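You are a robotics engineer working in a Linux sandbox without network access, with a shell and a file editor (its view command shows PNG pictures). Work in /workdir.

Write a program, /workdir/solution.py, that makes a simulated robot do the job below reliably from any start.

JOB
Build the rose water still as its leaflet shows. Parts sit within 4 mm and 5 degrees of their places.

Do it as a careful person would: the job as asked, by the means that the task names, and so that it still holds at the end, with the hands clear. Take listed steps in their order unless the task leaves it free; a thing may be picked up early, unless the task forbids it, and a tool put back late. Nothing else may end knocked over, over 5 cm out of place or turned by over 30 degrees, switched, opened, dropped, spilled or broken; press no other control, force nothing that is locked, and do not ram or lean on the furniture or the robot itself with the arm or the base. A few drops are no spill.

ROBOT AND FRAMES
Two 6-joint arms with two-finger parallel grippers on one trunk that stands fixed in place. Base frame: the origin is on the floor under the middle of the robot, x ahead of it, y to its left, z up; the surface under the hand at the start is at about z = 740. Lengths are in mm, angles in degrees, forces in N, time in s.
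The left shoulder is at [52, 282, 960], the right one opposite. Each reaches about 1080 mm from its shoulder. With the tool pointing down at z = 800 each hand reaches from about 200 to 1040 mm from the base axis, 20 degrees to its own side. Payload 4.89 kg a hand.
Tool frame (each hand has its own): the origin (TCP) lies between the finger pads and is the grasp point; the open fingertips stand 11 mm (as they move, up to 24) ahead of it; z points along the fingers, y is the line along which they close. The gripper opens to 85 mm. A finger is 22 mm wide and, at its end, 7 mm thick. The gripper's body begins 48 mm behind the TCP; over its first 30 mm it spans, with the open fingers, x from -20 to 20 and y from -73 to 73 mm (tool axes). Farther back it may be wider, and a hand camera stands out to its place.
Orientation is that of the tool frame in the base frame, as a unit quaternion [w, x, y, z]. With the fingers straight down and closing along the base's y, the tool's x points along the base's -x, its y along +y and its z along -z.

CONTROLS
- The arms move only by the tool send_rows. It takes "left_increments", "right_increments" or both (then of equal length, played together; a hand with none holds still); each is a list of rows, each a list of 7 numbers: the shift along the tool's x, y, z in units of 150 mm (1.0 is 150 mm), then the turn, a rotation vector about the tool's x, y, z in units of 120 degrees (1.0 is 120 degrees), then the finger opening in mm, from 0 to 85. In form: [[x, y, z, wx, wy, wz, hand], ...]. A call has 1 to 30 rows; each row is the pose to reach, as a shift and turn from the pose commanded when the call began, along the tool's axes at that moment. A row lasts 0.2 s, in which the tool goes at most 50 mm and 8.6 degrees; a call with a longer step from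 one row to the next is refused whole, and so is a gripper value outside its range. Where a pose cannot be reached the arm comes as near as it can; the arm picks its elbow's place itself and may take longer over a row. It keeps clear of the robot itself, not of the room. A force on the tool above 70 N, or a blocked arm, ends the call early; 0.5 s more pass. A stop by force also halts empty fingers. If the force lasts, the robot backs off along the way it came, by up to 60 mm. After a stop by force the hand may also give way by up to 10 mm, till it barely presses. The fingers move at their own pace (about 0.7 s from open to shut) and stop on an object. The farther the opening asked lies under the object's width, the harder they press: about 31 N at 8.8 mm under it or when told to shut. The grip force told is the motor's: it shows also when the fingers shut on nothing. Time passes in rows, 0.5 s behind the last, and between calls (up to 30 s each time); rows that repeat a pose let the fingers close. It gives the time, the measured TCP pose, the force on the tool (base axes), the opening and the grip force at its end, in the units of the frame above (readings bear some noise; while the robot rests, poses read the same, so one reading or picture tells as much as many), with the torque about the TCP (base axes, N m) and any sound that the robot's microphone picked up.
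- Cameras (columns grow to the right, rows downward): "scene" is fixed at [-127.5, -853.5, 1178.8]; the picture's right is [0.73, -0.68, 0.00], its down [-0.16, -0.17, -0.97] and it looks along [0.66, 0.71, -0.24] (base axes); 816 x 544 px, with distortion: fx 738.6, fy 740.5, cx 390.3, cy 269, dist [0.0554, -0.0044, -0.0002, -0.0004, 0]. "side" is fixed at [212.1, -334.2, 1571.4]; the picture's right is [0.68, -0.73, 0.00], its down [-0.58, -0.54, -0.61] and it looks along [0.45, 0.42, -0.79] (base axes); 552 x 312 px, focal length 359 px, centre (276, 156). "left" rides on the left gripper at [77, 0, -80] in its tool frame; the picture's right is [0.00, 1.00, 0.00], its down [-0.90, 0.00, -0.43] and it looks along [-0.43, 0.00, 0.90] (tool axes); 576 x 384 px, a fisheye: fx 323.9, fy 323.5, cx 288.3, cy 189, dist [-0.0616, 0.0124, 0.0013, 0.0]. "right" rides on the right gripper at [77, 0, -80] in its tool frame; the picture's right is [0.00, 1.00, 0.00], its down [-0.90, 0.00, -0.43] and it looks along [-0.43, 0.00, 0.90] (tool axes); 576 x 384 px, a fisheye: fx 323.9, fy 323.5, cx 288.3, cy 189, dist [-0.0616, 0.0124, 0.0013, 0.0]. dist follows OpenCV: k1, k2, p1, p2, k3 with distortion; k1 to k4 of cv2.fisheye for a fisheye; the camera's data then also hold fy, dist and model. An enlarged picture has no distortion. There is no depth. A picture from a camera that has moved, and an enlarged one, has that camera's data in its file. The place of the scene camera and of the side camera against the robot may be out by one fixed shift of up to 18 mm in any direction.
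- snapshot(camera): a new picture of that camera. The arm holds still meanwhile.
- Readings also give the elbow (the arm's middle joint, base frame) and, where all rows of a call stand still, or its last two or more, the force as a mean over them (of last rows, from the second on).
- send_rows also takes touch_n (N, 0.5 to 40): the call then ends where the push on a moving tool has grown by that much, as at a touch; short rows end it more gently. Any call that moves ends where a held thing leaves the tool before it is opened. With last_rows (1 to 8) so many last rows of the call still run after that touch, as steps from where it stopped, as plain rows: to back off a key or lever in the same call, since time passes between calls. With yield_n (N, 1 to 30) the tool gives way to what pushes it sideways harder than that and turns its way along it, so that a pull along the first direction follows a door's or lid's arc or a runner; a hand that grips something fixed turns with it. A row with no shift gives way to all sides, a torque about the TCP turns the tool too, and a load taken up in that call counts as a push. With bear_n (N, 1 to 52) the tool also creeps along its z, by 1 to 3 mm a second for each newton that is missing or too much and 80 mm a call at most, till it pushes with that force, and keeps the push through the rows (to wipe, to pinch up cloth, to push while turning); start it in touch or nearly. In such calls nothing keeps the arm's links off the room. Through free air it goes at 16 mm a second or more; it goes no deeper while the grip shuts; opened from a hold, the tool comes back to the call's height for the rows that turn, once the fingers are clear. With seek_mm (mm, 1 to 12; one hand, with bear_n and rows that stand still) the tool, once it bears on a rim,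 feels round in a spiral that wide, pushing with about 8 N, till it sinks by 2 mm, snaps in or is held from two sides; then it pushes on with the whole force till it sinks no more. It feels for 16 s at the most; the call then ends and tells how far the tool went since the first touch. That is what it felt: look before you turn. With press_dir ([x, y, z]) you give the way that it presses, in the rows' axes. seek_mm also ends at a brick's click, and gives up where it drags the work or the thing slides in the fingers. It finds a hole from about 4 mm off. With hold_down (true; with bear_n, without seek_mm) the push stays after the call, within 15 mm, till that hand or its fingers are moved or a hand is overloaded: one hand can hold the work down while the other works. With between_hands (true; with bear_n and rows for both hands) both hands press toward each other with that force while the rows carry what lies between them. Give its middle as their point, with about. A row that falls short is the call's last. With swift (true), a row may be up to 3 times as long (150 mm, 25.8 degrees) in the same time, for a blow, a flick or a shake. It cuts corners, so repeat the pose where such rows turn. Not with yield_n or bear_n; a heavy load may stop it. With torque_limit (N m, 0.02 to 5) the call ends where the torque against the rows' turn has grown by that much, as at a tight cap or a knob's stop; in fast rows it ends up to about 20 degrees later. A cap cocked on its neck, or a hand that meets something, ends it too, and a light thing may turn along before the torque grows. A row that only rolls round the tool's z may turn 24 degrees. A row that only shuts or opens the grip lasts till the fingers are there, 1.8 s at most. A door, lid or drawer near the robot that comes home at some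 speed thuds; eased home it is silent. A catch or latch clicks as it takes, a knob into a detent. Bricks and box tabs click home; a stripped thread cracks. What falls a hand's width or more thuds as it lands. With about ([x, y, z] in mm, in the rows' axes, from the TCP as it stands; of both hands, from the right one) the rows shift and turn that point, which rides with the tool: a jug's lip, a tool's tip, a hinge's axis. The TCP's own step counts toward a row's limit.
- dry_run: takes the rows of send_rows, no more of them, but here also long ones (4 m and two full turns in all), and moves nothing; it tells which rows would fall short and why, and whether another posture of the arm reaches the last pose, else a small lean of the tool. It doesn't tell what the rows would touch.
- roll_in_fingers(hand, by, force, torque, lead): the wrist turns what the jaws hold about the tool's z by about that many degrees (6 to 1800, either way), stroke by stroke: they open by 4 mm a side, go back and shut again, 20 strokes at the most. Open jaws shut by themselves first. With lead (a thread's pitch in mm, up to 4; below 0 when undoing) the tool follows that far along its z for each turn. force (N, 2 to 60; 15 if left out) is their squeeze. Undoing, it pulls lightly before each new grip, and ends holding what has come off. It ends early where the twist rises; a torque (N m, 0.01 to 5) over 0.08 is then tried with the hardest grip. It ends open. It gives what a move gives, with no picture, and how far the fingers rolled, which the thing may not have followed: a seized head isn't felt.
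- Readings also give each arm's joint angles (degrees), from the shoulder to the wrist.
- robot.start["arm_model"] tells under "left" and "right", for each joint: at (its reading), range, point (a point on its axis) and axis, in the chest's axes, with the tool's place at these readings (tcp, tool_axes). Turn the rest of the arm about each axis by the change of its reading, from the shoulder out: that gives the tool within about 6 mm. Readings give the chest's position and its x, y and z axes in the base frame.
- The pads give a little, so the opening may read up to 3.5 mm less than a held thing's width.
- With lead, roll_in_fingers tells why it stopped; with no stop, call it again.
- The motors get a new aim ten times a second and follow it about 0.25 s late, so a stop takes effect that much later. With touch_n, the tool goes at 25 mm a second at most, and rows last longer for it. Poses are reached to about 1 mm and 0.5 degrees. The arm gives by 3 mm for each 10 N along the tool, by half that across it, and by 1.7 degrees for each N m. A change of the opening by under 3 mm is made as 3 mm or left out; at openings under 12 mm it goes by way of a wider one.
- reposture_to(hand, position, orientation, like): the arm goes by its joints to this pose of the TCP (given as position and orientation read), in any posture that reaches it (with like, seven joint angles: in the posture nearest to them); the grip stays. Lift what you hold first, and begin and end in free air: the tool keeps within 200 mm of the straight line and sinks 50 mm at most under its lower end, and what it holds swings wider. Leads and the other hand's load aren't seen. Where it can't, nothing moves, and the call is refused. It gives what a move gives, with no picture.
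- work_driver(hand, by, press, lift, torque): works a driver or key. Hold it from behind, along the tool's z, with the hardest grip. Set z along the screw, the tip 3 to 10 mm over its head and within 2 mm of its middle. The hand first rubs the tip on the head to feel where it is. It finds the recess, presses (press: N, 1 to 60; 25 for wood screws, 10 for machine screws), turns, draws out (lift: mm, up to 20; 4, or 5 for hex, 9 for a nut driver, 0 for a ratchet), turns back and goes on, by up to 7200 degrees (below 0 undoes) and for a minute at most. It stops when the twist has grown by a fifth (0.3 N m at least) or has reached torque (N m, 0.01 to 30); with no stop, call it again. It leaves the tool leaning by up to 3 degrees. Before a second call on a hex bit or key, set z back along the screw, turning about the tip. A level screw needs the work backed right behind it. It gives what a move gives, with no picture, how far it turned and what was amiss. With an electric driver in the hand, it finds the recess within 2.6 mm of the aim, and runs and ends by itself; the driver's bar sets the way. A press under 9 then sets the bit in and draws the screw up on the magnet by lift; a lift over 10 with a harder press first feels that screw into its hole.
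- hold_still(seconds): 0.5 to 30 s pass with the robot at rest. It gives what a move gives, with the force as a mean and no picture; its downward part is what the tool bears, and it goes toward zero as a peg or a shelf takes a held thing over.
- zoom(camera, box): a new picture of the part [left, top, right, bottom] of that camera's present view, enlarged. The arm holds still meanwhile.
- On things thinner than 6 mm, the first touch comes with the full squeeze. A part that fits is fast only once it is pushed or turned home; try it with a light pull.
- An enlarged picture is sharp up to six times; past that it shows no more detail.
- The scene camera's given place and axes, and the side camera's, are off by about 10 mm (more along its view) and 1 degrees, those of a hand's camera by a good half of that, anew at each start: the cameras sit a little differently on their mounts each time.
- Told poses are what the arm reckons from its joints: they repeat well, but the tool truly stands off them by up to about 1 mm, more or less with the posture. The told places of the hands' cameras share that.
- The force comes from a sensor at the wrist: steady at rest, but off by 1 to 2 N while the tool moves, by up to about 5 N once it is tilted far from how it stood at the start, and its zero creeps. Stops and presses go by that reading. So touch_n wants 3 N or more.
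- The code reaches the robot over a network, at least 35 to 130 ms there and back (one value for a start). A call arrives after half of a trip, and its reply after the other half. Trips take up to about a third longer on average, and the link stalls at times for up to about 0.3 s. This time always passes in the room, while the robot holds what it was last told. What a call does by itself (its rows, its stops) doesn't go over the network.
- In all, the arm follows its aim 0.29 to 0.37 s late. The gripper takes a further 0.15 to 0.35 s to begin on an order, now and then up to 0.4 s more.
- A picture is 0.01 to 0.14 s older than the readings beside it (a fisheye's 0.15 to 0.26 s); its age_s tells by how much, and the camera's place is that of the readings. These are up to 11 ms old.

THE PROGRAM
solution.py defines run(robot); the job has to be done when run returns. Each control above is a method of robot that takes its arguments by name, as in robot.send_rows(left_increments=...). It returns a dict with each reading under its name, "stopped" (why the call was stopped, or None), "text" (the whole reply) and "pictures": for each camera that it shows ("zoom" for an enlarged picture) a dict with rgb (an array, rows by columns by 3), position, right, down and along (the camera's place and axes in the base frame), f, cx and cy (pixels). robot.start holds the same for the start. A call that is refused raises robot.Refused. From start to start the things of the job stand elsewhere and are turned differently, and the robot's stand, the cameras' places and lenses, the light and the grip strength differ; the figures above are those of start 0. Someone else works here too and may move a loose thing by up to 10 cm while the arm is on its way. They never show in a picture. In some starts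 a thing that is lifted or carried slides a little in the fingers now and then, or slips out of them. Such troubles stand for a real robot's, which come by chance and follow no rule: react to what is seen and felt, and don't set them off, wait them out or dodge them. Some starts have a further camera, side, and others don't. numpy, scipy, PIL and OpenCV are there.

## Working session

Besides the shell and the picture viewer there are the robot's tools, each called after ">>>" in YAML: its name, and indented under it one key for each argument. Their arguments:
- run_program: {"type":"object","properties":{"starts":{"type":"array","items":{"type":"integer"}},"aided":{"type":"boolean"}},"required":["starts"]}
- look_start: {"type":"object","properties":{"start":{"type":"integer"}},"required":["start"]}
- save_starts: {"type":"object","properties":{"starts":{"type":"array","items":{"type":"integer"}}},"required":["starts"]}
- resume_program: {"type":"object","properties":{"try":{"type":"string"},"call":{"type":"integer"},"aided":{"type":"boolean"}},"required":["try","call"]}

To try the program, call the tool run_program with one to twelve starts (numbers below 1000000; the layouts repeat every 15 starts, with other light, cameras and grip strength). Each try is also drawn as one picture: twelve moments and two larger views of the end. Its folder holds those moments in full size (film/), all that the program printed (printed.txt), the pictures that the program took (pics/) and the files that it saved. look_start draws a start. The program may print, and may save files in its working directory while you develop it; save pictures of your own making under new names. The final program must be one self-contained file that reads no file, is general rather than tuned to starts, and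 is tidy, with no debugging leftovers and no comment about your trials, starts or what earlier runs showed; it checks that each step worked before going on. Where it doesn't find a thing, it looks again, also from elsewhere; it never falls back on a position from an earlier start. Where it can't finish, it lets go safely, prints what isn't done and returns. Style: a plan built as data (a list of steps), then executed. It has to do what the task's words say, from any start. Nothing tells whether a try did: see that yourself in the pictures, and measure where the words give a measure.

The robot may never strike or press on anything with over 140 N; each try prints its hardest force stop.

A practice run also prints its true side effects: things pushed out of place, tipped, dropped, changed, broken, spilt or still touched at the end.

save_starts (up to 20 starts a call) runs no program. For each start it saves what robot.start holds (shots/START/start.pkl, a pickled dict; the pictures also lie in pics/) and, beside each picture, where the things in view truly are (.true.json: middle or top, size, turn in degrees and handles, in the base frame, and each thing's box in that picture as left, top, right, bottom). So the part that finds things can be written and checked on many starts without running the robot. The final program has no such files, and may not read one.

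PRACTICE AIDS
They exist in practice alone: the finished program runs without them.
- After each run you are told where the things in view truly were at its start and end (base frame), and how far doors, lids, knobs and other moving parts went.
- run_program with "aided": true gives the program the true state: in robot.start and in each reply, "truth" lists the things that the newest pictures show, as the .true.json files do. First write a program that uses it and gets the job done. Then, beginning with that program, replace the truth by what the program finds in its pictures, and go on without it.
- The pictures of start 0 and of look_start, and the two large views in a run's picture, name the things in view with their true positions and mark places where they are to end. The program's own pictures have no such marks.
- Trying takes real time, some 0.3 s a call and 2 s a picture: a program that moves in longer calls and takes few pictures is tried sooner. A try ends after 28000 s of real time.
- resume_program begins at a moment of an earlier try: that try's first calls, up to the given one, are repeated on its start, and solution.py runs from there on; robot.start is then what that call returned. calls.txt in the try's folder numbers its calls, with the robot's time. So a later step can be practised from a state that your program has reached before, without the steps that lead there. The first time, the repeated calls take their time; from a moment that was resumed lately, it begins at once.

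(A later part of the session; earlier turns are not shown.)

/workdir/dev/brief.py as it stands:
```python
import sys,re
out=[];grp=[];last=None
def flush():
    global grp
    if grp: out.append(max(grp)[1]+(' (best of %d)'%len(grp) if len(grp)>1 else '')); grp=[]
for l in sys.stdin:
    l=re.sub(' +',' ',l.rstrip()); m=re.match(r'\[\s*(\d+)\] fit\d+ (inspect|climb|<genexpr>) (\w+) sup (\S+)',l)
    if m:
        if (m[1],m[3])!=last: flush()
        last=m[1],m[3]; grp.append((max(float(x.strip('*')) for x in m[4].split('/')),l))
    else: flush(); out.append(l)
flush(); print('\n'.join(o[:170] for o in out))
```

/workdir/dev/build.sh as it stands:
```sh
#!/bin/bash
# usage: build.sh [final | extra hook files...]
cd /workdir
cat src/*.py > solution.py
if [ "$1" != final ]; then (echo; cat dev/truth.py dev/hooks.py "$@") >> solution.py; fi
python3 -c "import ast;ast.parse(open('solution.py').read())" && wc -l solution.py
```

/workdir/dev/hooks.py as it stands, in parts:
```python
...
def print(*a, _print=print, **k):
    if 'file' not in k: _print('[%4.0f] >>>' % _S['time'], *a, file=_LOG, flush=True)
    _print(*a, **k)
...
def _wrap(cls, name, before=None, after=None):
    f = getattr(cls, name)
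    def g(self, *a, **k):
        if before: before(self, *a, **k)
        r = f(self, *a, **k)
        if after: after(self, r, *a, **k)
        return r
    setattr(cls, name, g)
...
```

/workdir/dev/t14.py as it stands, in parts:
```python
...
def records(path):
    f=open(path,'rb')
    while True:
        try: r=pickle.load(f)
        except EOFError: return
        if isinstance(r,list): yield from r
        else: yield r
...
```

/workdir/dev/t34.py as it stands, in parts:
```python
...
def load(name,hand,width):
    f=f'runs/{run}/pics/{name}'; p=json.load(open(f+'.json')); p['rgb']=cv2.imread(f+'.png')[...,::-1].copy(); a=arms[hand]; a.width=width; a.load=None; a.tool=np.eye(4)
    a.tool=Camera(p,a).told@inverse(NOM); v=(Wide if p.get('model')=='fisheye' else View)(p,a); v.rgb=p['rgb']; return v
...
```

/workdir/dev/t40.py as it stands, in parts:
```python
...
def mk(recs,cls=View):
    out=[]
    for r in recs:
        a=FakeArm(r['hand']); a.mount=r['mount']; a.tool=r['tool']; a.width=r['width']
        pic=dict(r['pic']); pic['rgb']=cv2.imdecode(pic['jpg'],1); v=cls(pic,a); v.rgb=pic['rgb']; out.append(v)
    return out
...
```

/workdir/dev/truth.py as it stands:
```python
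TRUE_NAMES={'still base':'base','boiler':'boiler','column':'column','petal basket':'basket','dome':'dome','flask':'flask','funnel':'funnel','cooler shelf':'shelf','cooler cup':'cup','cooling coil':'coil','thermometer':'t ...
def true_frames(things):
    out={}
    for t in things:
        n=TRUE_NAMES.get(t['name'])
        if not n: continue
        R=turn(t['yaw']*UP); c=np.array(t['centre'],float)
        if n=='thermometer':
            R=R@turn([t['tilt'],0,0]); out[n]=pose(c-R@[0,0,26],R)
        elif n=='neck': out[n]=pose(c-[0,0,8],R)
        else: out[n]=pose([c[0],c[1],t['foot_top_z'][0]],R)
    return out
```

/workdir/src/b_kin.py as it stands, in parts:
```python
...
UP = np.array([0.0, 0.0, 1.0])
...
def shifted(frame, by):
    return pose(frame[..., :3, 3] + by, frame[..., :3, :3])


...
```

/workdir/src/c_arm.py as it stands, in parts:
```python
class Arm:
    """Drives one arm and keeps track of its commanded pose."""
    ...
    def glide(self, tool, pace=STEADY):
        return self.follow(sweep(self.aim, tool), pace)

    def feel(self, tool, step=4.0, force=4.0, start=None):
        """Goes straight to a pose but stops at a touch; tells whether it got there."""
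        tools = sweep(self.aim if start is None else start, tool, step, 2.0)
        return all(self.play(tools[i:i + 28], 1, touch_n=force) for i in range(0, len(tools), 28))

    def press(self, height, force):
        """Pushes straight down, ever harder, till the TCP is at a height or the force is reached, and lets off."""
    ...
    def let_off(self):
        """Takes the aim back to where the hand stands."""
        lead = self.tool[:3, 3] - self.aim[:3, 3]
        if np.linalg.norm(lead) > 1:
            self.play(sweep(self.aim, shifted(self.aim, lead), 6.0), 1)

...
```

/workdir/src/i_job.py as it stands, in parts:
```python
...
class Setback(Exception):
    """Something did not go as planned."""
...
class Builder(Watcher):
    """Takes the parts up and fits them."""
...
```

>>> resume_program:
  try: "033_start149"
  call: 412
  aided: true

```text
start 149: the program ran to its end; ended at 1634 s after 268 calls; force stops 0; side effects: none; picture: runs/036_start149/film.png
truly, at the start (base frame, mm): still base middle [878.0, -5.0, 798.0], turned 68.0 degrees; boiler middle [743.0, 215.0, 772.0], turned -112.0 degrees; column middle [614.0, 257.0, 764.0], turned 35.0 degrees; petal basket middle [860.0, 321.0, 765.0], turned 75.0 degrees; dome middle [710.0, 107.0, 769.0], turned 89.0 degrees; flask middle [617.0, -25.0, 767.0], turned 88.0 degrees; funnel middle [796.0, -198.0, 755.0], turned 64.0 degrees; cooler shelf middle [792.0, -341.0, 756.0], turned -86.0 degrees; cooler cup middle [1009.0, -326.0, 768.0], turned 102.0 degrees; cooling coil middle [899.0, -193.0, 804.0], turned -82.0 degrees; thermometer middle [644.0, -177.0, 750.0], turned 26.0 degrees; swan neck middle [979.0, 305.0, 798.0], turned -86.0 degrees; shelf rest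 middle [792.0, -341.0, 746.0], turned -86.0 degrees
truly, at the end (base frame, mm): still base middle [878.0, -5.0, 798.0], turned 68.0 degrees; boiler middle [855.0, -62.0, 800.0], turned -143.0 degrees; column middle [855.0, -62.0, 849.0], turned 4.0 degrees; petal basket middle [855.0, -62.0, 861.0], turned 178.0 degrees; dome middle [856.0, -61.0, 894.0], turned 74.0 degrees; flask middle [903.0, 59.0, 781.0], turned 95.0 degrees; funnel middle [902.0, 58.0, 812.0], turned 70.0 degrees; cooler shelf middle [904.0, 58.0, 844.0], turned 69.0 degrees; cooler cup middle [903.0, 59.0, 869.0], turned 102.0 degrees; cooling coil middle [903.0, 58.0, 873.0], turned -112.0 degrees; thermometer middle [856.0, -62.0, 950.0], turned 105.0 degrees; swan neck middle [880.0, -2.0, 931.0], turned 68.0 degrees
The still is built.
```

>>> resume_program:
  try: "033_start146"
  call: 371
  aided: true

```text
start 146: the program ran to its end; ended at 1491 s after 254 calls; force stops 0; side effects: none; picture: runs/037_start146/film.png
truly, at the start (base frame, mm): still base middle [849.0, 92.0, 798.0], turned -89.0 degrees; boiler middle [695.0, 73.0, 772.0], turned 75.0 degrees; column middle [734.0, 328.0, 764.0], turned -70.0 degrees; petal basket middle [652.0, 272.0, 765.0], turned 83.0 degrees; dome middle [810.0, 448.0, 769.0], turned 172.0 degrees; flask middle [756.0, -123.0, 767.0], turned -108.0 degrees; funnel middle [689.0, -198.0, 755.0], turned -178.0 degrees; cooler shelf middle [791.0, -258.0, 756.0], turned -95.0 degrees; cooler cup middle [638.0, -45.0, 768.0], turned -68.0 degrees; cooling coil middle [917.0, -92.0, 804.0], turned -88.0 degrees; thermometer middle [946.0, -232.0, 750.0], turned -106.0 degrees; swan neck middle [907.0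, 355.0, 798.0], turned -95.0 degrees; shelf rest middle [791.0, -258.0, 746.0], turned -95.0 degrees; coil block middle [918.0, -120.0, 761.0], turned -88.0 degrees; neck block middle [906.0, 340.0, 765.0], turned -95.0 degrees
truly, at the end (base frame, mm): still base middle [849.0, 92.0, 798.0], turned -89.0 degrees; boiler middle [849.0, 153.0, 800.0], turned 75.0 degrees; column middle [849.0, 154.0, 849.0], turned -85.0 degrees; petal basket middle [850.0, 154.0, 861.0], turned 64.0 degrees; dome middle [849.0, 153.0, 894.0], turned 142.0 degrees; flask middle [851.0, 24.0, 781.0], turned -98.0 degrees; funnel middle [851.0, 24.0, 812.0], turned -126.0 degrees; cooler shelf middle [851.0, 24.0, 844.0], turned -89.0 degrees; cooler cup middle [851.0, 24.0, 869.0], turned -68.0 degrees; cooling coil middle [850.0, 24.0, 873.0], turned -73.0 degrees; thermometer middle [849.0, 153.0, 950.0], turned 135.0 degrees; swan neck middle [850.0, 88.0, 931.0], turned -89.0 degrees; tray middle [720.0, -685.0, 754.0], turned -90.0 degrees
The still is built.
```

```bash
cd /workdir; python3 dev/brief.py < runs/035_start148/log.txt | grep -v keys | cut -c1-150 | head -75
```

```text
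[ 598] PERCH001 shelf sup 0.21 n339 from goal [-0.7 8.3 40.9] tilt 95 err [ 31.6 102.9 140.1]
[ 598] LOCATE shelf call 65
[ 630] fit004 climb shelf sup 0.11/0.15* n329 d[-3. -3.5 1.5] a27.6 err [-38. 71.6 164.7] tilt 28 (best of 3)
[ 656] finds005 shelf 5 views 0.68@721,-69/0 0.68@721,-69/179 0.68@721,-69/0 0.68@721,-69/179 0.68@721,-69/0 truth [722.0, -70.0, 744.0] 180
[ 683] fit052 climb shelf sup 0.73*/0.73 n307 d[ 0. -0. 0.] a0.1 err [-0.4 -0.3 -0.3] tilt 0 (best of 48)
[ 683] LOCATED shelf err [-0.4 -0.3 -0.3] tilt 0 z 0 true tilt 180
[ 712] fit055 climb funnel sup 0.72*/0.71 n255 d[-0. 0. 0.] a0.2 err [ 0.2 0.3 -0.3] tilt 0 (best of 2)
[ 722] fit057 climb dome sup 0.62*/0.62 n302 d[0. 0. 0.] a0.1 err [0.2 0.2 0.1] tilt 0 (best of 2)
[ 722] PICK shelf right cost 5.7 tilt 0 call 110 real 517
[ 742] fit058 sight_part shelf sup 0.74*/0.74 n130 d[ 0. -0.2 -0.1] a0.1 err [-0.4 -0.5 -0.4] tilt 0
[ 751] fit059 sight_part shelf sup 0.70*/0.70 n107 d[ 0.4 0.2 -0.3] a0.1 err [ 0.1 -0.4 -0.6] tilt 0
[ 756] held width 11.2 force [-0.1 -0.4 -1.8]
[ 758] STOPPED send_rows stopped in row 5 (right hand): the held thing left the tool; the commanded pose is now the call 126
[ 758] >>> Setback: the shelf slipped out of the fingers.
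[ 779] PERCH060 shelf sup 0.23 n336 from goal [-9.2 -3.5 32.7] tilt 31 err [ -1.8 69.1 122.9]
[ 779] LOCATE shelf call 135
[ 821] fit062 climb shelf sup 0.10*/0.05 n307 d[-0. -0.1 -1.2] a1.1 err [17.1 11.1 87.8] tilt 1 (best of 2)
[ 840] fit065 climb shelf sup 0.14*/0.16 n327 d[-0.4 -1.5 1.1] a1.8 err [ 5.7 66.2 89.3] tilt 5 (best of 3)
[ 874] finds066 shelf 5 views 0.63@746,-49/161 0.63@746,-49/161 0.63@746,-49/161 0.59@746,-49/18 0.59@746,-49/161 truth [747.0, -48.0, 753.0] 161
[ 890] fit114 climb shelf sup 0.70*/0.70 n329 d[-0. 0. 0.] a0.4 err [-0.2 -1.1 -0.8] tilt 19 (best of 48)
[ 890] LOCATED shelf err [-0.2 -1.1 -0.8] tilt 161 z 1 true tilt 161
[ 915] fit116 climb funnel sup 0.75*/0.75 n256 d[-0. 0. 0.] a0.1 err [0.3 0.2 0.1] tilt 0 (best of 2)
[ 926] fit118 climb dome sup 0.65*/0.65 n303 d[0. 0. 0.] a0.1 err [ 0.3 -0. -0.2] tilt 0 (best of 2)
[ 926] PICK shelf right cost 6.6 tilt 19 call 189 real 701
[ 942] fit119 sight_part shelf sup 0.67*/0.68 n148 d[ 0.1 0.3 -0.1] a0.0 err [-0. -0.8 -0.9] tilt 161
[ 951] fit120 sight_part shelf sup 0.70*/0.70 n148 d[ 0.5 -0.2 -0.4] a0.0 err [ 0.4 -1. -1.2] tilt 161
[ 956] held width 54.0 force [ 0.7 -0.5 -2.1]
[ 962] fit121 sight_load shelf sup 0.62*/0.63/0.64/0.63 n143 d[ 0.6 0.3 -1.1] a0.2 err [ 0.3 -0.3 -1. ] tilt 180
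[ 962] fit122 sight_seats base sup 0.55*/0.55 n293 d[ 1.4 -0.2 -0.2] a0.1 err [ 1. -0.6 -0. ] tilt 0
[ 970] lower: -0.0 above, force [-0.1 -0.7 -0.5] call 206
[ 976] fit123 sight_fitted shelf sup 0.68*/0.69 n143 d[-0.1 -0.1 0.1] a0.0 err [-0.2 -0.7 -0.7] tilt 180
[ 976] PICK cup right cost 0.0 tilt 0 call 210 real 744
[ 984] fit124 sight_part cup sup 0.74*/0.74 n170 d[0.2 0.4 1. ] a0.0 err [-1.2 -0.5 0.2] tilt 0
[ 994] fit125 sight_part cup sup 0.83*/0.83 n170 d[ 0.2 -0.1 0.6] a0.0 err [-1. -0.6 -0.2] tilt 0
[ 998] held width 56.9 force [ 0. -1. -1.3]
[1008] fit126 sight_load cup sup 0.82*/0.82/0.82/0.82 n164 d[0. 0.1 0.4] a0.3 err [ 0.4 -0.3 -0.7] tilt 1
[1008] fit127 sight_seats base sup 0.58*/0.58 n606 d[-0.4 0.5 -0.2] a0.0 err [ 0.7 -0.1 0.1] tilt 0
[1008] fit128 sight_seats shelf sup 0.62* n117 d[ 0.2 -0. 0.2] a0.0 err [-0.3 -0.1 -0.6] tilt 180
[1014] lower: 8.0 above, force [-0.6 -0.6 0.8] call 227
[1033] SEEK [ 0.7 -3.4 -0.1] [-9.5 10.7 7.3] time: 1031.7 left_position: [450.4, 650.4, 1101.0] left_orientation: [-0.003, 0.003, 1.0, -0.001] left_co
[1038] >>> Setback: the cup did not meet its seat as it should.
[1042] fit129 sight_load cup sup 0.81*/0.82/0.82/0.82 n166 d[-0. -0.3 0.5] a0.1 err [ 0.6 -0.6 -0.2] tilt 0
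[1042] fit130 sight_seats base sup 0.55*/0.55 n609 d[-0.3 -0.8 0.1] a0.2 err [ 0.3 -0.9 0.3] tilt 0
[1042] fit131 sight_seats shelf sup 0.64* n114 d[ 0.1 -0.5 0.4] a0.0 err [ 0.2 -0.4 -0.4] tilt 180
[1048] lower: 7.9 above, force [ 0.5 0. -0.4] call 237
[1067] SEEK [-1.5 -2.1 -0.2] [-2.4 7.5 6.3] time: 1065.9 left_position: [450.6, 650.4, 1101.0] left_orientation: [-0.003, 0.003, 1.0, -0.001] left_con
[1072] >>> Setback: the cup did not meet its seat as it should.
[1075] fit132 sight_load cup sup 0.80*/0.81/0.81/0.80 n166 d[-0.1 0.3 0.4] a1.1 err [-0.1 -1.5 0.3] tilt 1
[1075] fit133 sight_seats base sup 0.55*/0.55 n445 d[-1.1 -0.3 0. ] a0.7 err [ 0.2 -1.2 0.3] tilt 0
[1075] fit134 sight_seats shelf sup 0.55* n96 d[-0.2 -0. 0. ] a0.0 err [ 0.1 -0.7 -0.7] tilt 180
[1082] lower: 8.4 above, force [-0.7 -0.7 1.5] call 247
[1090] STOPPED send_rows stopped in row 3 (right hand): it sank and bears again, or is held from two sides; the com call 248
[1092] SEEK [0.5 0.3 0. ] [-0.6 -0.8 -0.3] time: 1090.5 left_position: [450.8, 650.1, 1101.0] left_orientation: [-0.003, 0.003, 1.0, -0.001] left_cont
[1094] >>> Setback: the cup did not meet its seat as it should.
[1098] fit135 sight_load cup sup 0.80*/0.80/0.80/0.80 n166 d[-0.3 -0.2 0. ] a0.1 err [ 0.1 -1.4 0.1] tilt 0
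[1098] fit136 sight_seats base sup 0.58*/0.58 n590 d[-0.4 0.1 -0.1] a0.1 err [-0.2 -1.1 0.2] tilt 0
[1098] fit137 sight_seats shelf sup 0.57* n119 d[ 0.2 0.2 -0.1] a0.0 err [ 0.1 -0.4 -0.8] tilt 180
[1105] lower: 8.3 above, force [ 0.1 -0.5 0.7] call 255
[1123] SEEK [-2.3 -1.7 -0.4] [1.7 4. 6.1] time: 1122.0 left_position: [450.7, 650.3, 1101.0] left_orientation: [-0.003, 0.003, 1.0, -0.001] left_conta
[1128] PUT DOWN call 260
[1136] fit138 sight_load cup sup 0.77*/0.76/0.77/0.76 n166 d[0.1 0.4 0. ] a0.3 err [-0.2 -1.1 0. ] tilt 0
[1141] lower: -5.6 above, force [ 0.7 -1.5 0.4] call 266
[1147] >>> Setback: the cup did not meet its seat as it should.
[1147] LOCATE cup call 268
[1167] fit140 climb cup sup 0.70*/0.70 n340 d[-0. 0. 0.] a0.1 err [-0.1 0.2 -0.3] tilt 0 (best of 2)
[1167] LOCATED cup err [-0.1 0.1 -0.3] tilt 0 z 1 true tilt 0
[1180] fit142 climb dome sup 0.67*/0.66 n302 d[0. 0. 0.] a0.1 err [-0.7 0.7 0.4] tilt 0 (best of 2)
[1190] fit144 climb shelf sup 0.74*/0.74 n296 d[ 0. -0. 0.] a0.3 err [-0.7 -0.4 -0.1] tilt 180 (best of 2)
[1190] PICK cup left cost 0.2 tilt 3 call 290 real 1175
[1203] fit145 sight_part cup sup 0.79*/0.79 n171 d[0.4 0.3 1.3] a0.0 err [0.3 0.4 1. ] tilt 0
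[1212] fit146 sight_part cup sup 0.79*/0.79 n170 d[ 0.2 -0. 1. ] a0.0 err [0.5 0.4 0.8] tilt 0
[1217] held width 56.9 force [ 0.5 -0.4 -0.9]
[1227] fit147 sight_load cup sup 0.83*/0.84/0.84/0.83 n166 d[0.5 0.3 0.7] a0.2 err [0.3 0.5 0.5] tilt 1
[1227] fit148 sight_seats base sup 0.58*/0.59 n469 d[-0.4 0.7 0.2] a0.5 err [0.4 0.6 0.4] tilt 0
[1227] fit149 sight_seats shelf sup 0.62* n119 d[-0.3 -0.1 0.1] a0.0 err [-0.3 0.2 -0.7] tilt 180
```

```bash
cd /workdir && python3 dev/brief.py < runs/034_start147/log.txt | grep -v "keys\|sight_part\|sight_seats" | cut -c1-170 | head -48
```

```text
[ 820] finds001 thermometer 14 views 0.32@808,-280/70 0.28@778,734/71 0.25@763,734/70 0.22@774,710/71 0.19@748,706/70 truth [808.0, -280.0, 750.0] 71
[ 851] PERCH002 coil sup 0.69 n199 from goal [-0. 1.3 13.4] tilt 2 err [ 0.4 0.6 -0.6]
[ 908] press 16.6:3(0) 16.4:9(1) 16.2:16(2) 15.6:20(2) 8.3:15(2) 7.9:20(3) 6.6:25(2) 6.3:30(1) 5.9:35(2) 0.3:2(1)
[ 913] PUSHED coil 13.5 -> -3.7
[ 914] fit003 sight_fitted coil sup 0.13/0.24* n94 d[-0.2 2.7 -1.6] a5.7 err [-3.8 1. -3.6] tilt 6
[ 923] fit009 climb coil sup 0.74*/0.75 n190 d[-0.1 -0.1 0. ] a0.2 err [-0.2 0.4 0.2] tilt 7 (best of 6)
[ 923] PICK neck left cost 0.3 tilt 0 call 87 real 701
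[ 944] held width 11.5 force [-0.5 -0.7 -2.1]
[ 954] fit012 sight_load neck sup 0.65*/0.68/0.69/0.68 n159 d[ 0.3 -0.2 0.2] a0.1 err [ 0.4 0.4 -0.6] tilt 0
[ 960] lower: 7.4 above, force [0.3 1.1 0.4] call 104
[ 968] press 7.4:3(1) 7.7:9(2) 7.6:14(3) 7.6:0(0)
[ 997] press 9.9:3(1) 9.8:10(1) 9.5:17(1) 9.4:24(0) 9.4:30(1) 9.3:37(0) 9.2:43(1) 9.2:49(1)
[1001] PUSHED neck 7.6 -> 5.8
[1002] fit016 sight_fitted neck sup 0.36/0.67* n146 d[0.1 1.6 5.7] a4.4 err [ 0.9 1.3 -2.3] tilt 4
[1013] fit020 climb neck sup 0.63*/0.64 n438 d[ 0. 0. -0.] a0.0 err [0. 0.5 0.3] tilt 7 (best of 6)
[1040] press 10.0:3(0) 9.9:8(0) 9.8:18(2) 9.4:24(1) 9.3:31(2) 9.3:37(0) 9.2:43(1) 9.1:50(1)
[1044] PUSHED neck 8.3 -> 5.4
[1045] fit023 sight_fitted neck sup 0.26/0.59* n150 d[0.2 1.6 4.8] a9.9 err [-0. 1.3 -3.3] tilt 10
[1056] fit029 climb neck sup 0.63*/0.64 n445 d[ 0. 0. -0.] a0.0 err [0.1 0.3 0.1] tilt 10 (best of 6)
[1083] press 9.4:4(1) 9.5:10(0) 9.4:16(1) 9.3:23(1) 9.2:30(1) 9.0:37(1) 8.9:42(0) 9.0:49(3)
[1087] PUSHED neck 8.1 -> 5.5
[1088] fit030 sight_fitted neck sup 0.17/0.34* n149 d[2.5 0.1 2.9] a4.2 err [ 2.3 -0.2 -5.1] tilt 4
[1098] fit035 climb neck sup 0.64*/0.65 n446 d[-3.1 -0.8 0.4] a11.1 err [-0.1 -0.3 -0.4] tilt 11 (best of 6)
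[1098] >>> Setback: the neck does not go home.
[1113] PERCH037 neck sup 0.65 n444 from goal [0.2 0.2 7.8] tilt 11 err [ 0. -0.1 -0.2]
[1113] PICK neck left cost 0.5 tilt 7 call 207 real 1131
[1161] held width 11.8 force [-0.6 -0.2 -1.1]
[1165] fit040 sight_load neck sup 0.64*/0.67/0.66/0.66 n179 d[ 0.3 -0.4 0.2] a0.9 err [ 0.3 0.2 -0.6] tilt 0
[1172] lower: 1.7 above, force [-0.2 0.5 0.3] call 222
[1179] press 1.7:3(0) 1.7:9(2) 1.4:16(1) 1.5:-0(0)
[1200] PUSHED neck 1.5 -> 0.1
[1201] fit044 sight_fitted neck sup 0.58/0.68* n187 d[-0.2 1. 2.7] a0.9 err [-0.1 0. 0.7] tilt 1
[1201] PICK thermometer right cost 3.2 tilt 21 call 239 real 1274
[1228] held width 31.8 force [-0.5 0.2 1.5]
[1240] fit047 sight_load thermo sup 0.65*/0.67/0.66/0.68 n136 d[-0.6 -0.2 0.8] a0.3 err [ 0.4 -0.2 0.2] tilt 0
[1246] lower: 1.0 above, force [ 0.7 -0.5 -1.3] call 258
[1253] fit050 sight_fitted thermo sup 0.68*/0.69 n118 d[0.5 0.1 0.8] a0.3 err [-0. -0.1 -0.2] tilt 0
[1260] >>> The still is built.
[1260] end real 1344 cpu 84 mem 296
```

```bash
cd /workdir && cat > dev/t42.py <<'EOF'
exec(open('dev/t40.py').read().split("if __name__=='__main__':\n  ims")[0])
rows=[]
def pics(run,ns):
    out=[]
    for r in records(run):
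        if r.get('n') in ns and r['who'] not in('finds','perch'):
            print(run,r['n'],r['who'],r['truth']['tilt'])
            out+=[cv2.resize(v.rgb,(480,480),interpolation=cv2.INTER_CUBIC) for v in mk(r['views'])]
    return out
a=pics('035_start148',[52,59]); 
R=[r['n'] for r in records('036_start149') if r.get('name')=='shelf' and r['who'] in('climb',)][-1:]
R2=[r['n'] for r in records('029_start142') if r.get('name')=='shelf' and r['who'] in('sight_part',)][-1:]
b=pics('036_start149',R)+pics('029_start142',R2)
im=np.vstack([np.hstack(a[:3]),np.hstack(b[:3])])
cv2.imwrite('pics/a.png',(255*(im/255.)**0.6).astype(np.uint8)[...,::-1])
EOF
python3 dev/t42.py
```

```text
035_start148 52 climb 180
035_start148 59 sight_part 180
036_start149 39 climb 7
029_start142 43 sight_part 0
```

View /workdir/pics/a.png

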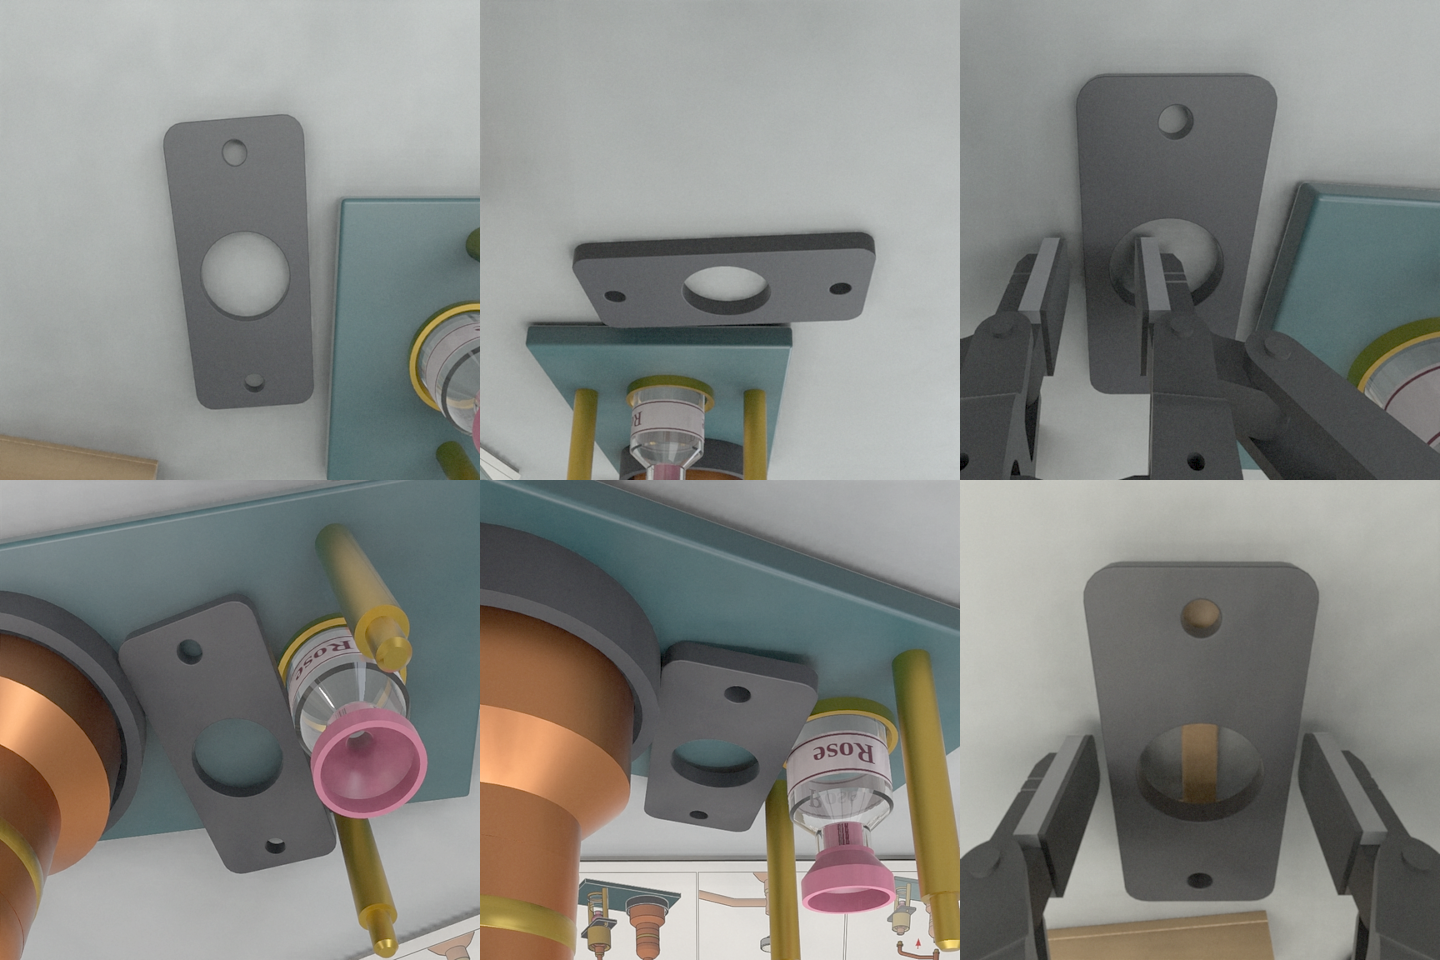

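```bash
cd /workdir && grep -H "LOCATED shelf" runs/*/log.txt | sed 's/.log.txt.*true tilt/ true tilt/' | uniq -c; echo; for f in runs/0[12]*/printed.txt runs/03*/printed.txt; do d=$(dirname $f); if ! grep -q "FORCED" $d/log.txt 2>/dev/null; then grep -ho "the [a-z]* slipped" $f; fi; done | sort | uniq -c; for f in runs/0[12]*/printed.txt runs/03*/printed.txt; do d=$(dirname $f); grep -q "FORCED" $d/log.txt 2>/dev/null || echo x; done | wc -l; grep -n "shelf\|SHELF" src/*.py | cut -c1-150
```

```text
      1 runs/017_start0 true tilt 16
      1 runs/017_start2 true tilt 170
      1 runs/017_start3 true tilt 0
      1 runs/019_start115 true tilt 15
      1 runs/021_start124 true tilt 16
      1 runs/021_start124 true tilt 18
      1 runs/023_start207 true tilt 0
      1 runs/024_start132 true tilt 0
      1 runs/033_start145 true tilt 0
     11 runs/033_start148 true tilt 180
     11 runs/033_start149 true tilt 7
      1 runs/035_start148 true tilt 180
      1 runs/035_start148 true tilt 161
      1 runs/036_start149 true tilt 7

      4 the basket slipped
      2 the boiler slipped
      1 the coil slipped
      4 the column slipped
      3 the cup slipped
      1 the flask slipped
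      1 the shelf slipped
75
src/e_kit.py:7:SHELF_FACES = np.eye(4), pose(8 * UP, turn([0, 180, 0]))
src/e_kit.py:56:    "shelf": Shape([Slab("dark", (-27, -60, 0), (27, 60, 8), rounding=8.0),
src/e_kit.py:58:                      for radius, y in ((18.6, 0), (4.6, -48), (4.6, 48)) for face in SHELF_FACES]]),
src/e_kit.py:77:    "shelf rest": Shape([Slab("wood", (-22, -50, 0), (22, 50, 12), edged=False)]),
src/e_kit.py:83:SYMMETRY["shelf"] = np.array([face @ spin(yaw) for face in SHELF_FACES for yaw in (0, 180)])
src/e_kit.py:103:    "shelf": resting("shelf", step=10, span=(0, 180), lift=12),
src/e_kit.py:108:FALLEN["shelf"] = [resting("shelf", step=10, span=(0, 180))]
src/e_kit.py:111:STANDS = {"neck": ("neck block", (-15, 0, 50), [0]), "shelf": ("shelf rest", (0, 0, 12), [0]),
src/e_kit.py:139:def shelf_grips():
src/e_kit.py:140:    """Grips across the shelf, and with one finger in its hole for when it lies too close to something."""
src/e_kit.py:164:    "shelf": shelf_grips(),
src/e_kit.py:184:    Step("shelf", 16, [Joint((0, -48, 0), "base", (68, -48, 100)), Joint((0, 48, 0), "base", (68, 48, 100))]),
src/e_kit.py:185:    Step("cup", 6, [Joint((0, 0, 6.7), "shelf", (0, 0, 8))]),
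```

```bash
cd /workdir && grep -A400 "LOCATED shelf" runs/017_start2/log.txt | grep ">>>\|PICK\|lower\|SEEK\|FORCED" | cut -c1-110 | head -14; grep -h "lower:" runs/035_start148/log.txt | awk '{print $(NF-8), $(NF-7), $(NF-6)}' | tr '\n' ';'; sed -n 50,60p src/e_kit.py
```

```text
[ 655] PICK shelf right cost 2.4 tilt 11 call 291 real 626
[ 701]    lower: -0.8 above, force [-0.1 -0.9  0. ] call 309
[ 708] PICK cup right cost 0.0 tilt 0 call 313 real 675
[ 744]    lower: -0.3 above, force [ 0.  -0.9  0.5] call 328
[ 751] PICK coil right cost 0.0 tilt 0 call 332 real 719
[ 789]    lower: 15.2 above, force [-0.3 -0.9  0.2] call 347
[ 839] PICK neck left cost 0.2 tilt 0 call 382 real 853
[ 872] FORCED DROP neck [859.8 245.4 828.7] tilt 0
[ 874] >>> Setback: the neck slipped out of the fingers.
lower: -0.0 above,;lower: 8.0 above,;7.9 above, force;lower: 8.4 above,;8.3 above, force;-5.6 above, force;lower: 8.9 above,;-4.9 above, force;lower: 8.7 above,;lower: -4.9 above,;lower: 9.3 above,;-4.6 above, force;lower: 9.0 above,;-4.6 above, force;lower: 10.0 above,;lower: -4.6 above,;8.9 above, force;lower: -4.9 above,;                     Lathe("pink", [(22.8, 16), (0, 16)]),
                     Lathe("mesh", [(2.4, 16), (2.4, 37, SOFT), (7, 37, SOFT), (7, 49, SOFT), (6, 50), (0, 50)])]),
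    "flask": Shape([Lathe("glass", [(0, 0), (20, 0, SOFT), (20, 12.5), (20, 28.3), (19.9, 36), (18.1, 36),
                                    (10.5, 45, SOFT), (10.4, 55), (8, 55), (8, 45)])]),
    "funnel": Shape([Lathe("pink", [(4.3, 0), *foot(7.1), (7.1, 12, SOFT), (11, 12, SOFT), (11.2, 14, SOFT), (17, 22),
                                    (17, 30), (14.8, 30), (14.8, 22), (4.3, 13.5, SOFT), (4.3, 0)])]),
    "shelf": Shape([Slab("dark", (-27, -60, 0), (27, 60, 8), rounding=8.0),
                    *[hoop("dark", radius, 8, face @ pose((0, y, 0)))
                      for radius, y in ((18.6, 0), (4.6, -48), (4.6, 48)) for face in SHELF_FACES]]),
    "cup": Shape([Lathe("brass", [(0, 0), *foot(18), (18, 6, SOFT), *foot(28.4, 6), (28.4, 56), (25.7, 56),
                                  (25.7, 10, SOFT), (0, 10)])]),
```

```bash
cd /workdir && grep -B6 -A22 "LOCATED shelf" runs/017_start2/log.txt | cut -c1-170; ls runs/017_start2 | head; ls runs/035_start148/film
```

```text
[ 655]    fit140 climb       shelf  sup 0.71*/0.71 n307 d[-1.3  0.4  8.6] a10.8 err [-0.2  0.4 -0.3] tilt 11
[ 655]    fit141 climb       shelf  sup 0.71*/0.71 n307 d[ 0. -0. -0.] a0.0 err [-0.2  0.4 -0.3] tilt 11
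[ 655]    fit142 climb       shelf  sup 0.71*/0.70 n307 d[-1.1  0.3  8.7] a10.8 err [-0.2  0.4 -0.3] tilt 11
[ 655]    fit143 climb       shelf  sup 0.71*/0.71 n307 d[ 0.  0. -0.] a0.0 err [-0.2  0.4 -0.3] tilt 11
[ 655]    fit144 climb       shelf  sup 0.71*/0.71 n307 d[-1.1  0.2  8.4] a10.8 err [-0.2  0.4 -0.3] tilt 11
[ 655]    fit145 climb       shelf  sup 0.71*/0.71 n307 d[ 0. -0. -0.] a0.0 err [-0.2  0.4 -0.3] tilt 11
[ 655]    LOCATED shelf err [-0.2  0.4 -0.3] tilt 11 z 0 true tilt 170
[ 655] PICK shelf right cost 2.4 tilt 11 call 291 real 626
[ 669]    fit146 sight_part  shelf  sup 0.74*/0.74 n148 d[-0.1  0.5 -0.2] a0.1 err [-0.3  0.9 -0.5] tilt 11
[ 678]    fit147 sight_part  shelf  sup 0.74*/0.74 n148 d[-0.7 -0.3 -0.2] a0.0 err [-1.   0.6 -0.5] tilt 11
[ 682]    held width 54.3 force [ 0.1 -0.5 -1.8]
[ 690]    fit148 sight_load  shelf  sup 0.44/0.68/0.72*/0.52 n143 d[ 0.2  0.4 -5. ] a4.9 err [-0.5  1.  -1.3] tilt 5
[ 690]    fit149 sight_seats base   sup 0.59*/0.59 n788 d[-0.8  0.6  0.5] a0.4 err [0.2 1.1 0.5] tilt 0
[ 694]    fit150 sight_load  shelf  sup 0.70*/0.71/0.71/0.71 n144 d[ 0.2  0.2 -0. ] a0.1 err [-0.1  0.8 -1.7] tilt 0
[ 694]    fit151 sight_seats base   sup 0.55*/0.54 n852 d[0.2 0.2 0.5] a0.0 err [0.4 1.3 0.5] tilt 0
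[ 701]    lower: -0.8 above, force [-0.1 -0.9  0. ] call 309
[ 708]    fit152 sight_fitted shelf  sup 0.70*/0.71 n143 d[ 0.1  0.1 -0.1] a0.1 err [ 0.2  1.1 -1.1] tilt 0
[ 708] PICK cup right cost 0.0 tilt 0 call 313 real 675
[ 717]    fit153 sight_part  cup    sup 0.73*/0.73 n170 d[-0.5  0.6  0.5] a0.0 err [ 0.3  0.5 -0.4] tilt 0
[ 726]    fit154 sight_part  cup    sup 0.81*/0.81 n170 d[-0.3  0.1  0.2] a0.0 err [ 0.   0.6 -0.8] tilt 0
[ 730]    held width 56.8 force [ 0.1 -0.6 -1.4]
[ 738]    fit155 sight_load  cup    sup 0.83*/0.85/0.85/0.84 n166 d[-0.7 -0.2 -0.1] a0.4 err [-0.7  0.7 -0.3] tilt 0
[ 738]    fit156 sight_seats base   sup 0.58*/0.58 n486 d[0.1 0.  0.4] a0.1 err [0.5 1.3 0.4] tilt 0
[ 738]    fit157 sight_seats shelf  sup 0.64* n123 d[ 0.1  0.2 -0. ] a0.0 err [ 0.2  1.2 -1. ] tilt 0
[ 744]    lower: -0.3 above, force [ 0.  -0.9  0.5] call 328
[ 751]    fit158 sight_fitted cup    sup 0.83*/0.84 n170 d[ 0.5 -0.3  0.3] a0.2 err [-0.3  0.9 -0.4] tilt 0
[ 751] PICK coil right cost 0.0 tilt 0 call 332 real 719
[ 762]    fit159 sight_part  coil   sup 0.80*/0.79 n106 d[-0.3  0.7  0.5] a0.0 err [-0.2  0.9 -0.5] tilt 0
[ 770]    fit160 sight_part  coil   sup 0.82*/0.82 n106 d[-0.1 -0.2  0.1] a0.0 err [-0.3  0.7 -0.9] tilt 0
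calls.txt
film.png
fit001_boiler.jpg
fit002_boiler.jpg
fit003_boiler.jpg
fit004_base.jpg
fit005_boiler.jpg
fit006_flask.jpg
fit007_flask.jpg
fit008_flask.jpg
00_0s.png
01_50s.png
02_130s.png
03_196s.png
04_312s.png
05_441s.png
06_656s.png
07_906s.png
08_1123s.png
09_1315s.png
10_1621s.png
11_1886s.png
```

```bash
cd /workdir && python3 -c "
import cv2,numpy as np
d='runs/035_start148/'
a=[cv2.resize(cv2.imread(d+f),(480,480)) for f in ('fit123_shelf.jpg','fit128_shelf.jpg')]
b=cv2.resize(cv2.imread(d+'fit144_shelf.jpg'),(960,480))
im=np.vstack([np.hstack(a),b]); cv2.imwrite('pics/a.png',(255*(im/255.)**0.7).astype(np.uint8))"; grep -h "SEEK" runs/*/log.txt | wc -l; for f in runs/*/log.txt; do awk -v f=$f '/PICK/{p=$0; sub(/.*PICK /,"",p); split(p,a," ")} /lower:/{ if (a[1]=="cup") {x=$0; sub(/.*lower: /,"",x); if (x+0>2) print f, x+0}}' $f; done | tr '\n' ';'
```

```text
34
runs/016_start0/log.txt 7.4;runs/016_start1/log.txt 7.4;runs/016_start2/log.txt 6.6;runs/018_start103/log.txt 6.6;runs/033_start150/log.txt 6.2;runs/035_start148/log.txt 8;runs/035_start148/log.txt 7.9;runs/035_start148/log.txt 8.4;runs/035_start148/log.txt 8.3;runs/035_start148/log.txt 8.9;runs/035_start148/log.txt 8.7;runs/035_start148/log.txt 9.3;runs/035_start148/log.txt 9;runs/035_start148/log.txt 10;runs/035_start148/log.txt 8.9;
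```

View /workdir/pics/a.png

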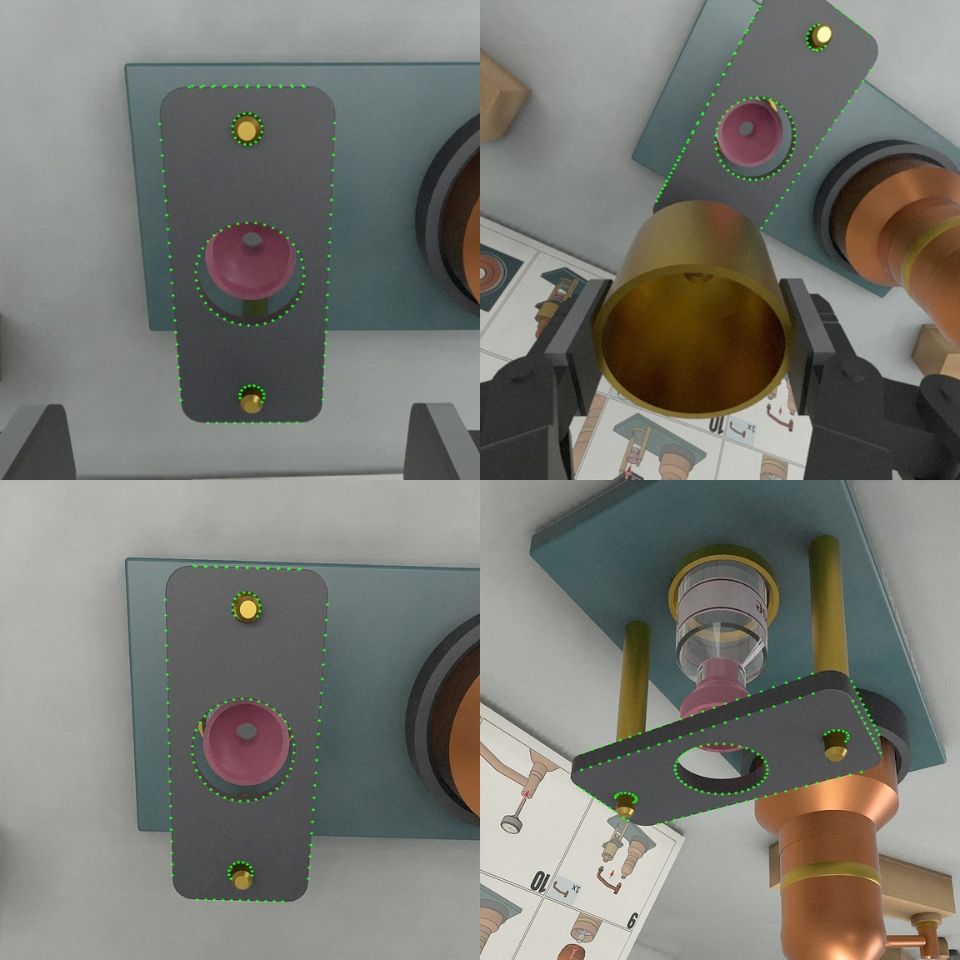

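```bash
cd /workdir && grep -n " 101[0-9]\.[0-9] s\| 1008\.[0-9] s\| 103[0-4]\.[0-9] s" runs/035_start148/calls.txt; cat > dev/h_probe.py <<'EOF'
def run(robot):
    arm = Arm(robot, 'right'); arm.opening = 46.8; home = arm.tool
    for d in [(0,0),(.8,0),(-.8,0),(0,.8),(0,-.8),(.8,.8),(-.8,.8),(.8,-.8),(-.8,-.8),(1.6,0),(-1.6,0),(0,1.6),(0,-1.6),(4,0),(0,4)]:
        arm.glide(shifted(home, (*d, 4)), Arm.SLOW)
        arm.feel(shifted(home, (*d, -12)), 1.0, 6.0); f = arm.force; arm.let_off()
        print(d, (arm.tool - home)[:3, 3], f)
    arm.glide(shifted(home, (0, 0, 4)), Arm.SLOW); arm.feel(shifted(home, (0, 0, -12)), 1.0, 6.0); arm.let_off()
    arm.press(home[2, 3] - 8, 25); print('pressed', (arm.tool - home)[:3, 3])
    print([(t['name'], t['centre'], t['tilt']) for t in robot.snapshot(camera='right')['truth'] if 'cooler' in t['name']])
EOF
dev/build.sh dev/h_probe.py
```

```text
421:421 1008.0 s zoom
422:422 1010.7 s send_rows
423:423 1014.4 s send_rows
424:424 1031.7 s send_rows
425:425 1032.9 s hold_still
2202 solution.py
```

>>> resume_program:
  try: "035_start148"
  call: 423
  aided: true

```text
start 148: the program ran to its end; ended at 1113 s after 34 calls; force stops 0; side effects: none; picture: runs/038_start148/film.png
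truly, at the start (base frame, mm): still base middle [755.0, 93.0, 798.0], turned -90.0 degrees; boiler middle [588.0, 490.0, 772.0], turned -84.0 degrees; column middle [531.0, 188.0, 764.0], turned -13.0 degrees; petal basket middle [635.0, 324.0, 765.0], turned -64.0 degrees; dome middle [867.0, 217.0, 769.0], turned 179.0 degrees; flask middle [637.0, -59.0, 767.0], turned 75.0 degrees; funnel middle [563.0, -102.0, 755.0], turned -172.0 degrees; cooler shelf middle [590.0, -251.0, 756.0], turned -97.0 degrees; cooler cup middle [740.0, -327.0, 768.0], turned -147.0 degrees; cooling coil middle [830.0, -145.0, 804.0], turned -101.0 degrees; thermometer middle [564.0, -35.0, 750.0], turned -136.0 degrees; swan neck middle [791.0, 394.0, 798.0], turned -61.0 degrees; neck block middle [798.0, 381.0, 765.0], turned -61.0 degrees; shelf rest middle [590.0, -251.0, 746.0], turned -97.0 degrees; coil block middle [825.0, -173.0, 761.0], turned -101.0 degrees; drive gear middle [715.0, 645.0, 774.0], turned -90.0 degrees
truly, at the end (base frame, mm): still base middle [755.0, 93.0, 798.0], turned -90.0 degrees; boiler middle [756.0, 155.0, 800.0], turned -114.0 degrees; column middle [755.0, 155.0, 849.0], turned -10.0 degrees; dome middle [755.0, 155.0, 894.0], turned 164.0 degrees; flask middle [755.0, 25.0, 781.0], turned 72.0 degrees; funnel middle [755.0, 26.0, 812.0], turned -160.0 degrees; cooler shelf middle [815.0, 63.0, 759.0], turned 79.0 degrees; cooler cup middle [740.0, -327.0, 768.0], turned -147.0 degrees; cooling coil middle [830.0, -145.0, 804.0], turned -101.0 degrees; thermometer middle [564.0, -35.0, 750.0], turned -136.0 degrees; swan neck middle [791.0, 394.0, 798.0], turned -61.0 degrees; coil block middle [825.0, -173.0, 761.0], turned -101.0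 degrees; still leaflet middle [1020.0, 36.0, 873.0], turned -88.0 degrees; shelf rest middle [590.0, -251.0, 746.0], turned -97.0 degrees; drive gear middle [715.0, 645.0, 774.0], turned -90.0 degrees
(0, 0) [ -0.1  -0.1 -11.9] [ 0.4 -0.9  0.3]
(0.8, 0) [  0.9   0.  -12.1] [ 0.1 -1.   0.2]
(-0.8, 0) [ -0.5  -0.7 -11.5] [ 0.2 -0.6  0.1]
(0, 0.8) [  0.    0.4 -12. ] [ 0.5 -0.6  0.3]
(0, -0.8) [ -0.1  -1.3 -11.3] [ 0.1 -0.7  0. ]
(0.8, 0.8) [  0.4   0.4 -11.8] [ 0.1 -0.6 -0.5]
(-0.8, 0.8) [ -0.9   0.8 -12. ] [ 0.  -1.1  0.2]
(0.8, -0.8) [  0.8  -1.4 -12. ] [ 0.5 -0.8  0. ]
(-0.8, -0.8) [ -0.5  -1.5 -11.7] [ 0.5 -0.5  0.4]
(1.6, 0) [  1.4  -0.9 -11.5] [ 0.7 -0.5  0.1]
(-1.6, 0) [ -1.5  -0.7 -11.8] [ 0.  -0.3  0.5]
(0, 1.6) [  0.2   0.8 -11.5] [ 0.4 -0.6  0.5]
(0, -1.6) [  0.2  -2.1 -11.8] [ 1.2 -0.5 -0.3]
(4, 0) [  4.   -0.2 -11.7] [ 0.5 -0.4 -0.1]
(0, 4) [ -0.1   3.7 -11.9] [ 0.5 -0.3  0.3]
pressed [  0.1  -0.3 -12.1]
[('cooler shelf', [815.0, 63.0, 759.0], 173), ('cooler cup', [740.0, -327.0, 768.0], 0)]
```

```bash
cd /workdir && cat > dev/h_probe.py <<'EOF'
def _probe(j, short, arm, *a):
    if arm.load.name != 'cup': return
    home = shifted(arm.tool, (8 - short) * UP); print('short %.1f' % short)
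    for d in [(0,0),(.8,0),(-.8,0),(0,.8),(0,-.8),(.8,.8),(-.8,.8),(.8,-.8),(-.8,-.8),(1.6,0),(-1.6,0),(0,1.6),(0,-1.6),(4,0),(0,4)]:
        arm.glide(shifted(home, (*d, 4)), Arm.SLOW)
        arm.feel(shifted(home, (*d, -12)), 1.0, 6.0); f = arm.force; arm.let_off()
        print(d, (arm.tool - home)[:3, 3], f)
    arm.glide(shifted(home, (0, 0, 4)), Arm.SLOW); arm.feel(shifted(home, (0, 0, -12)), 1.0, 6.0); arm.let_off()
    arm.press(home[2, 3] - 8, 25); print('pressed', (arm.tool - home)[:3, 3])
    print([(t['name'], t['centre'], t['tilt']) for t in j.robot.snapshot(camera=arm.hand)['truth'] if 'cooler' in t['name']])
    Builder.to_do = lambda s: []; Builder.withdraw = lambda s: None
    raise Setback('probed')
_wrap(Builder, 'lower', None, _probe)
EOF
dev/build.sh dev/h_resume.py dev/h_probe.py
```

```text
2241 solution.py
```

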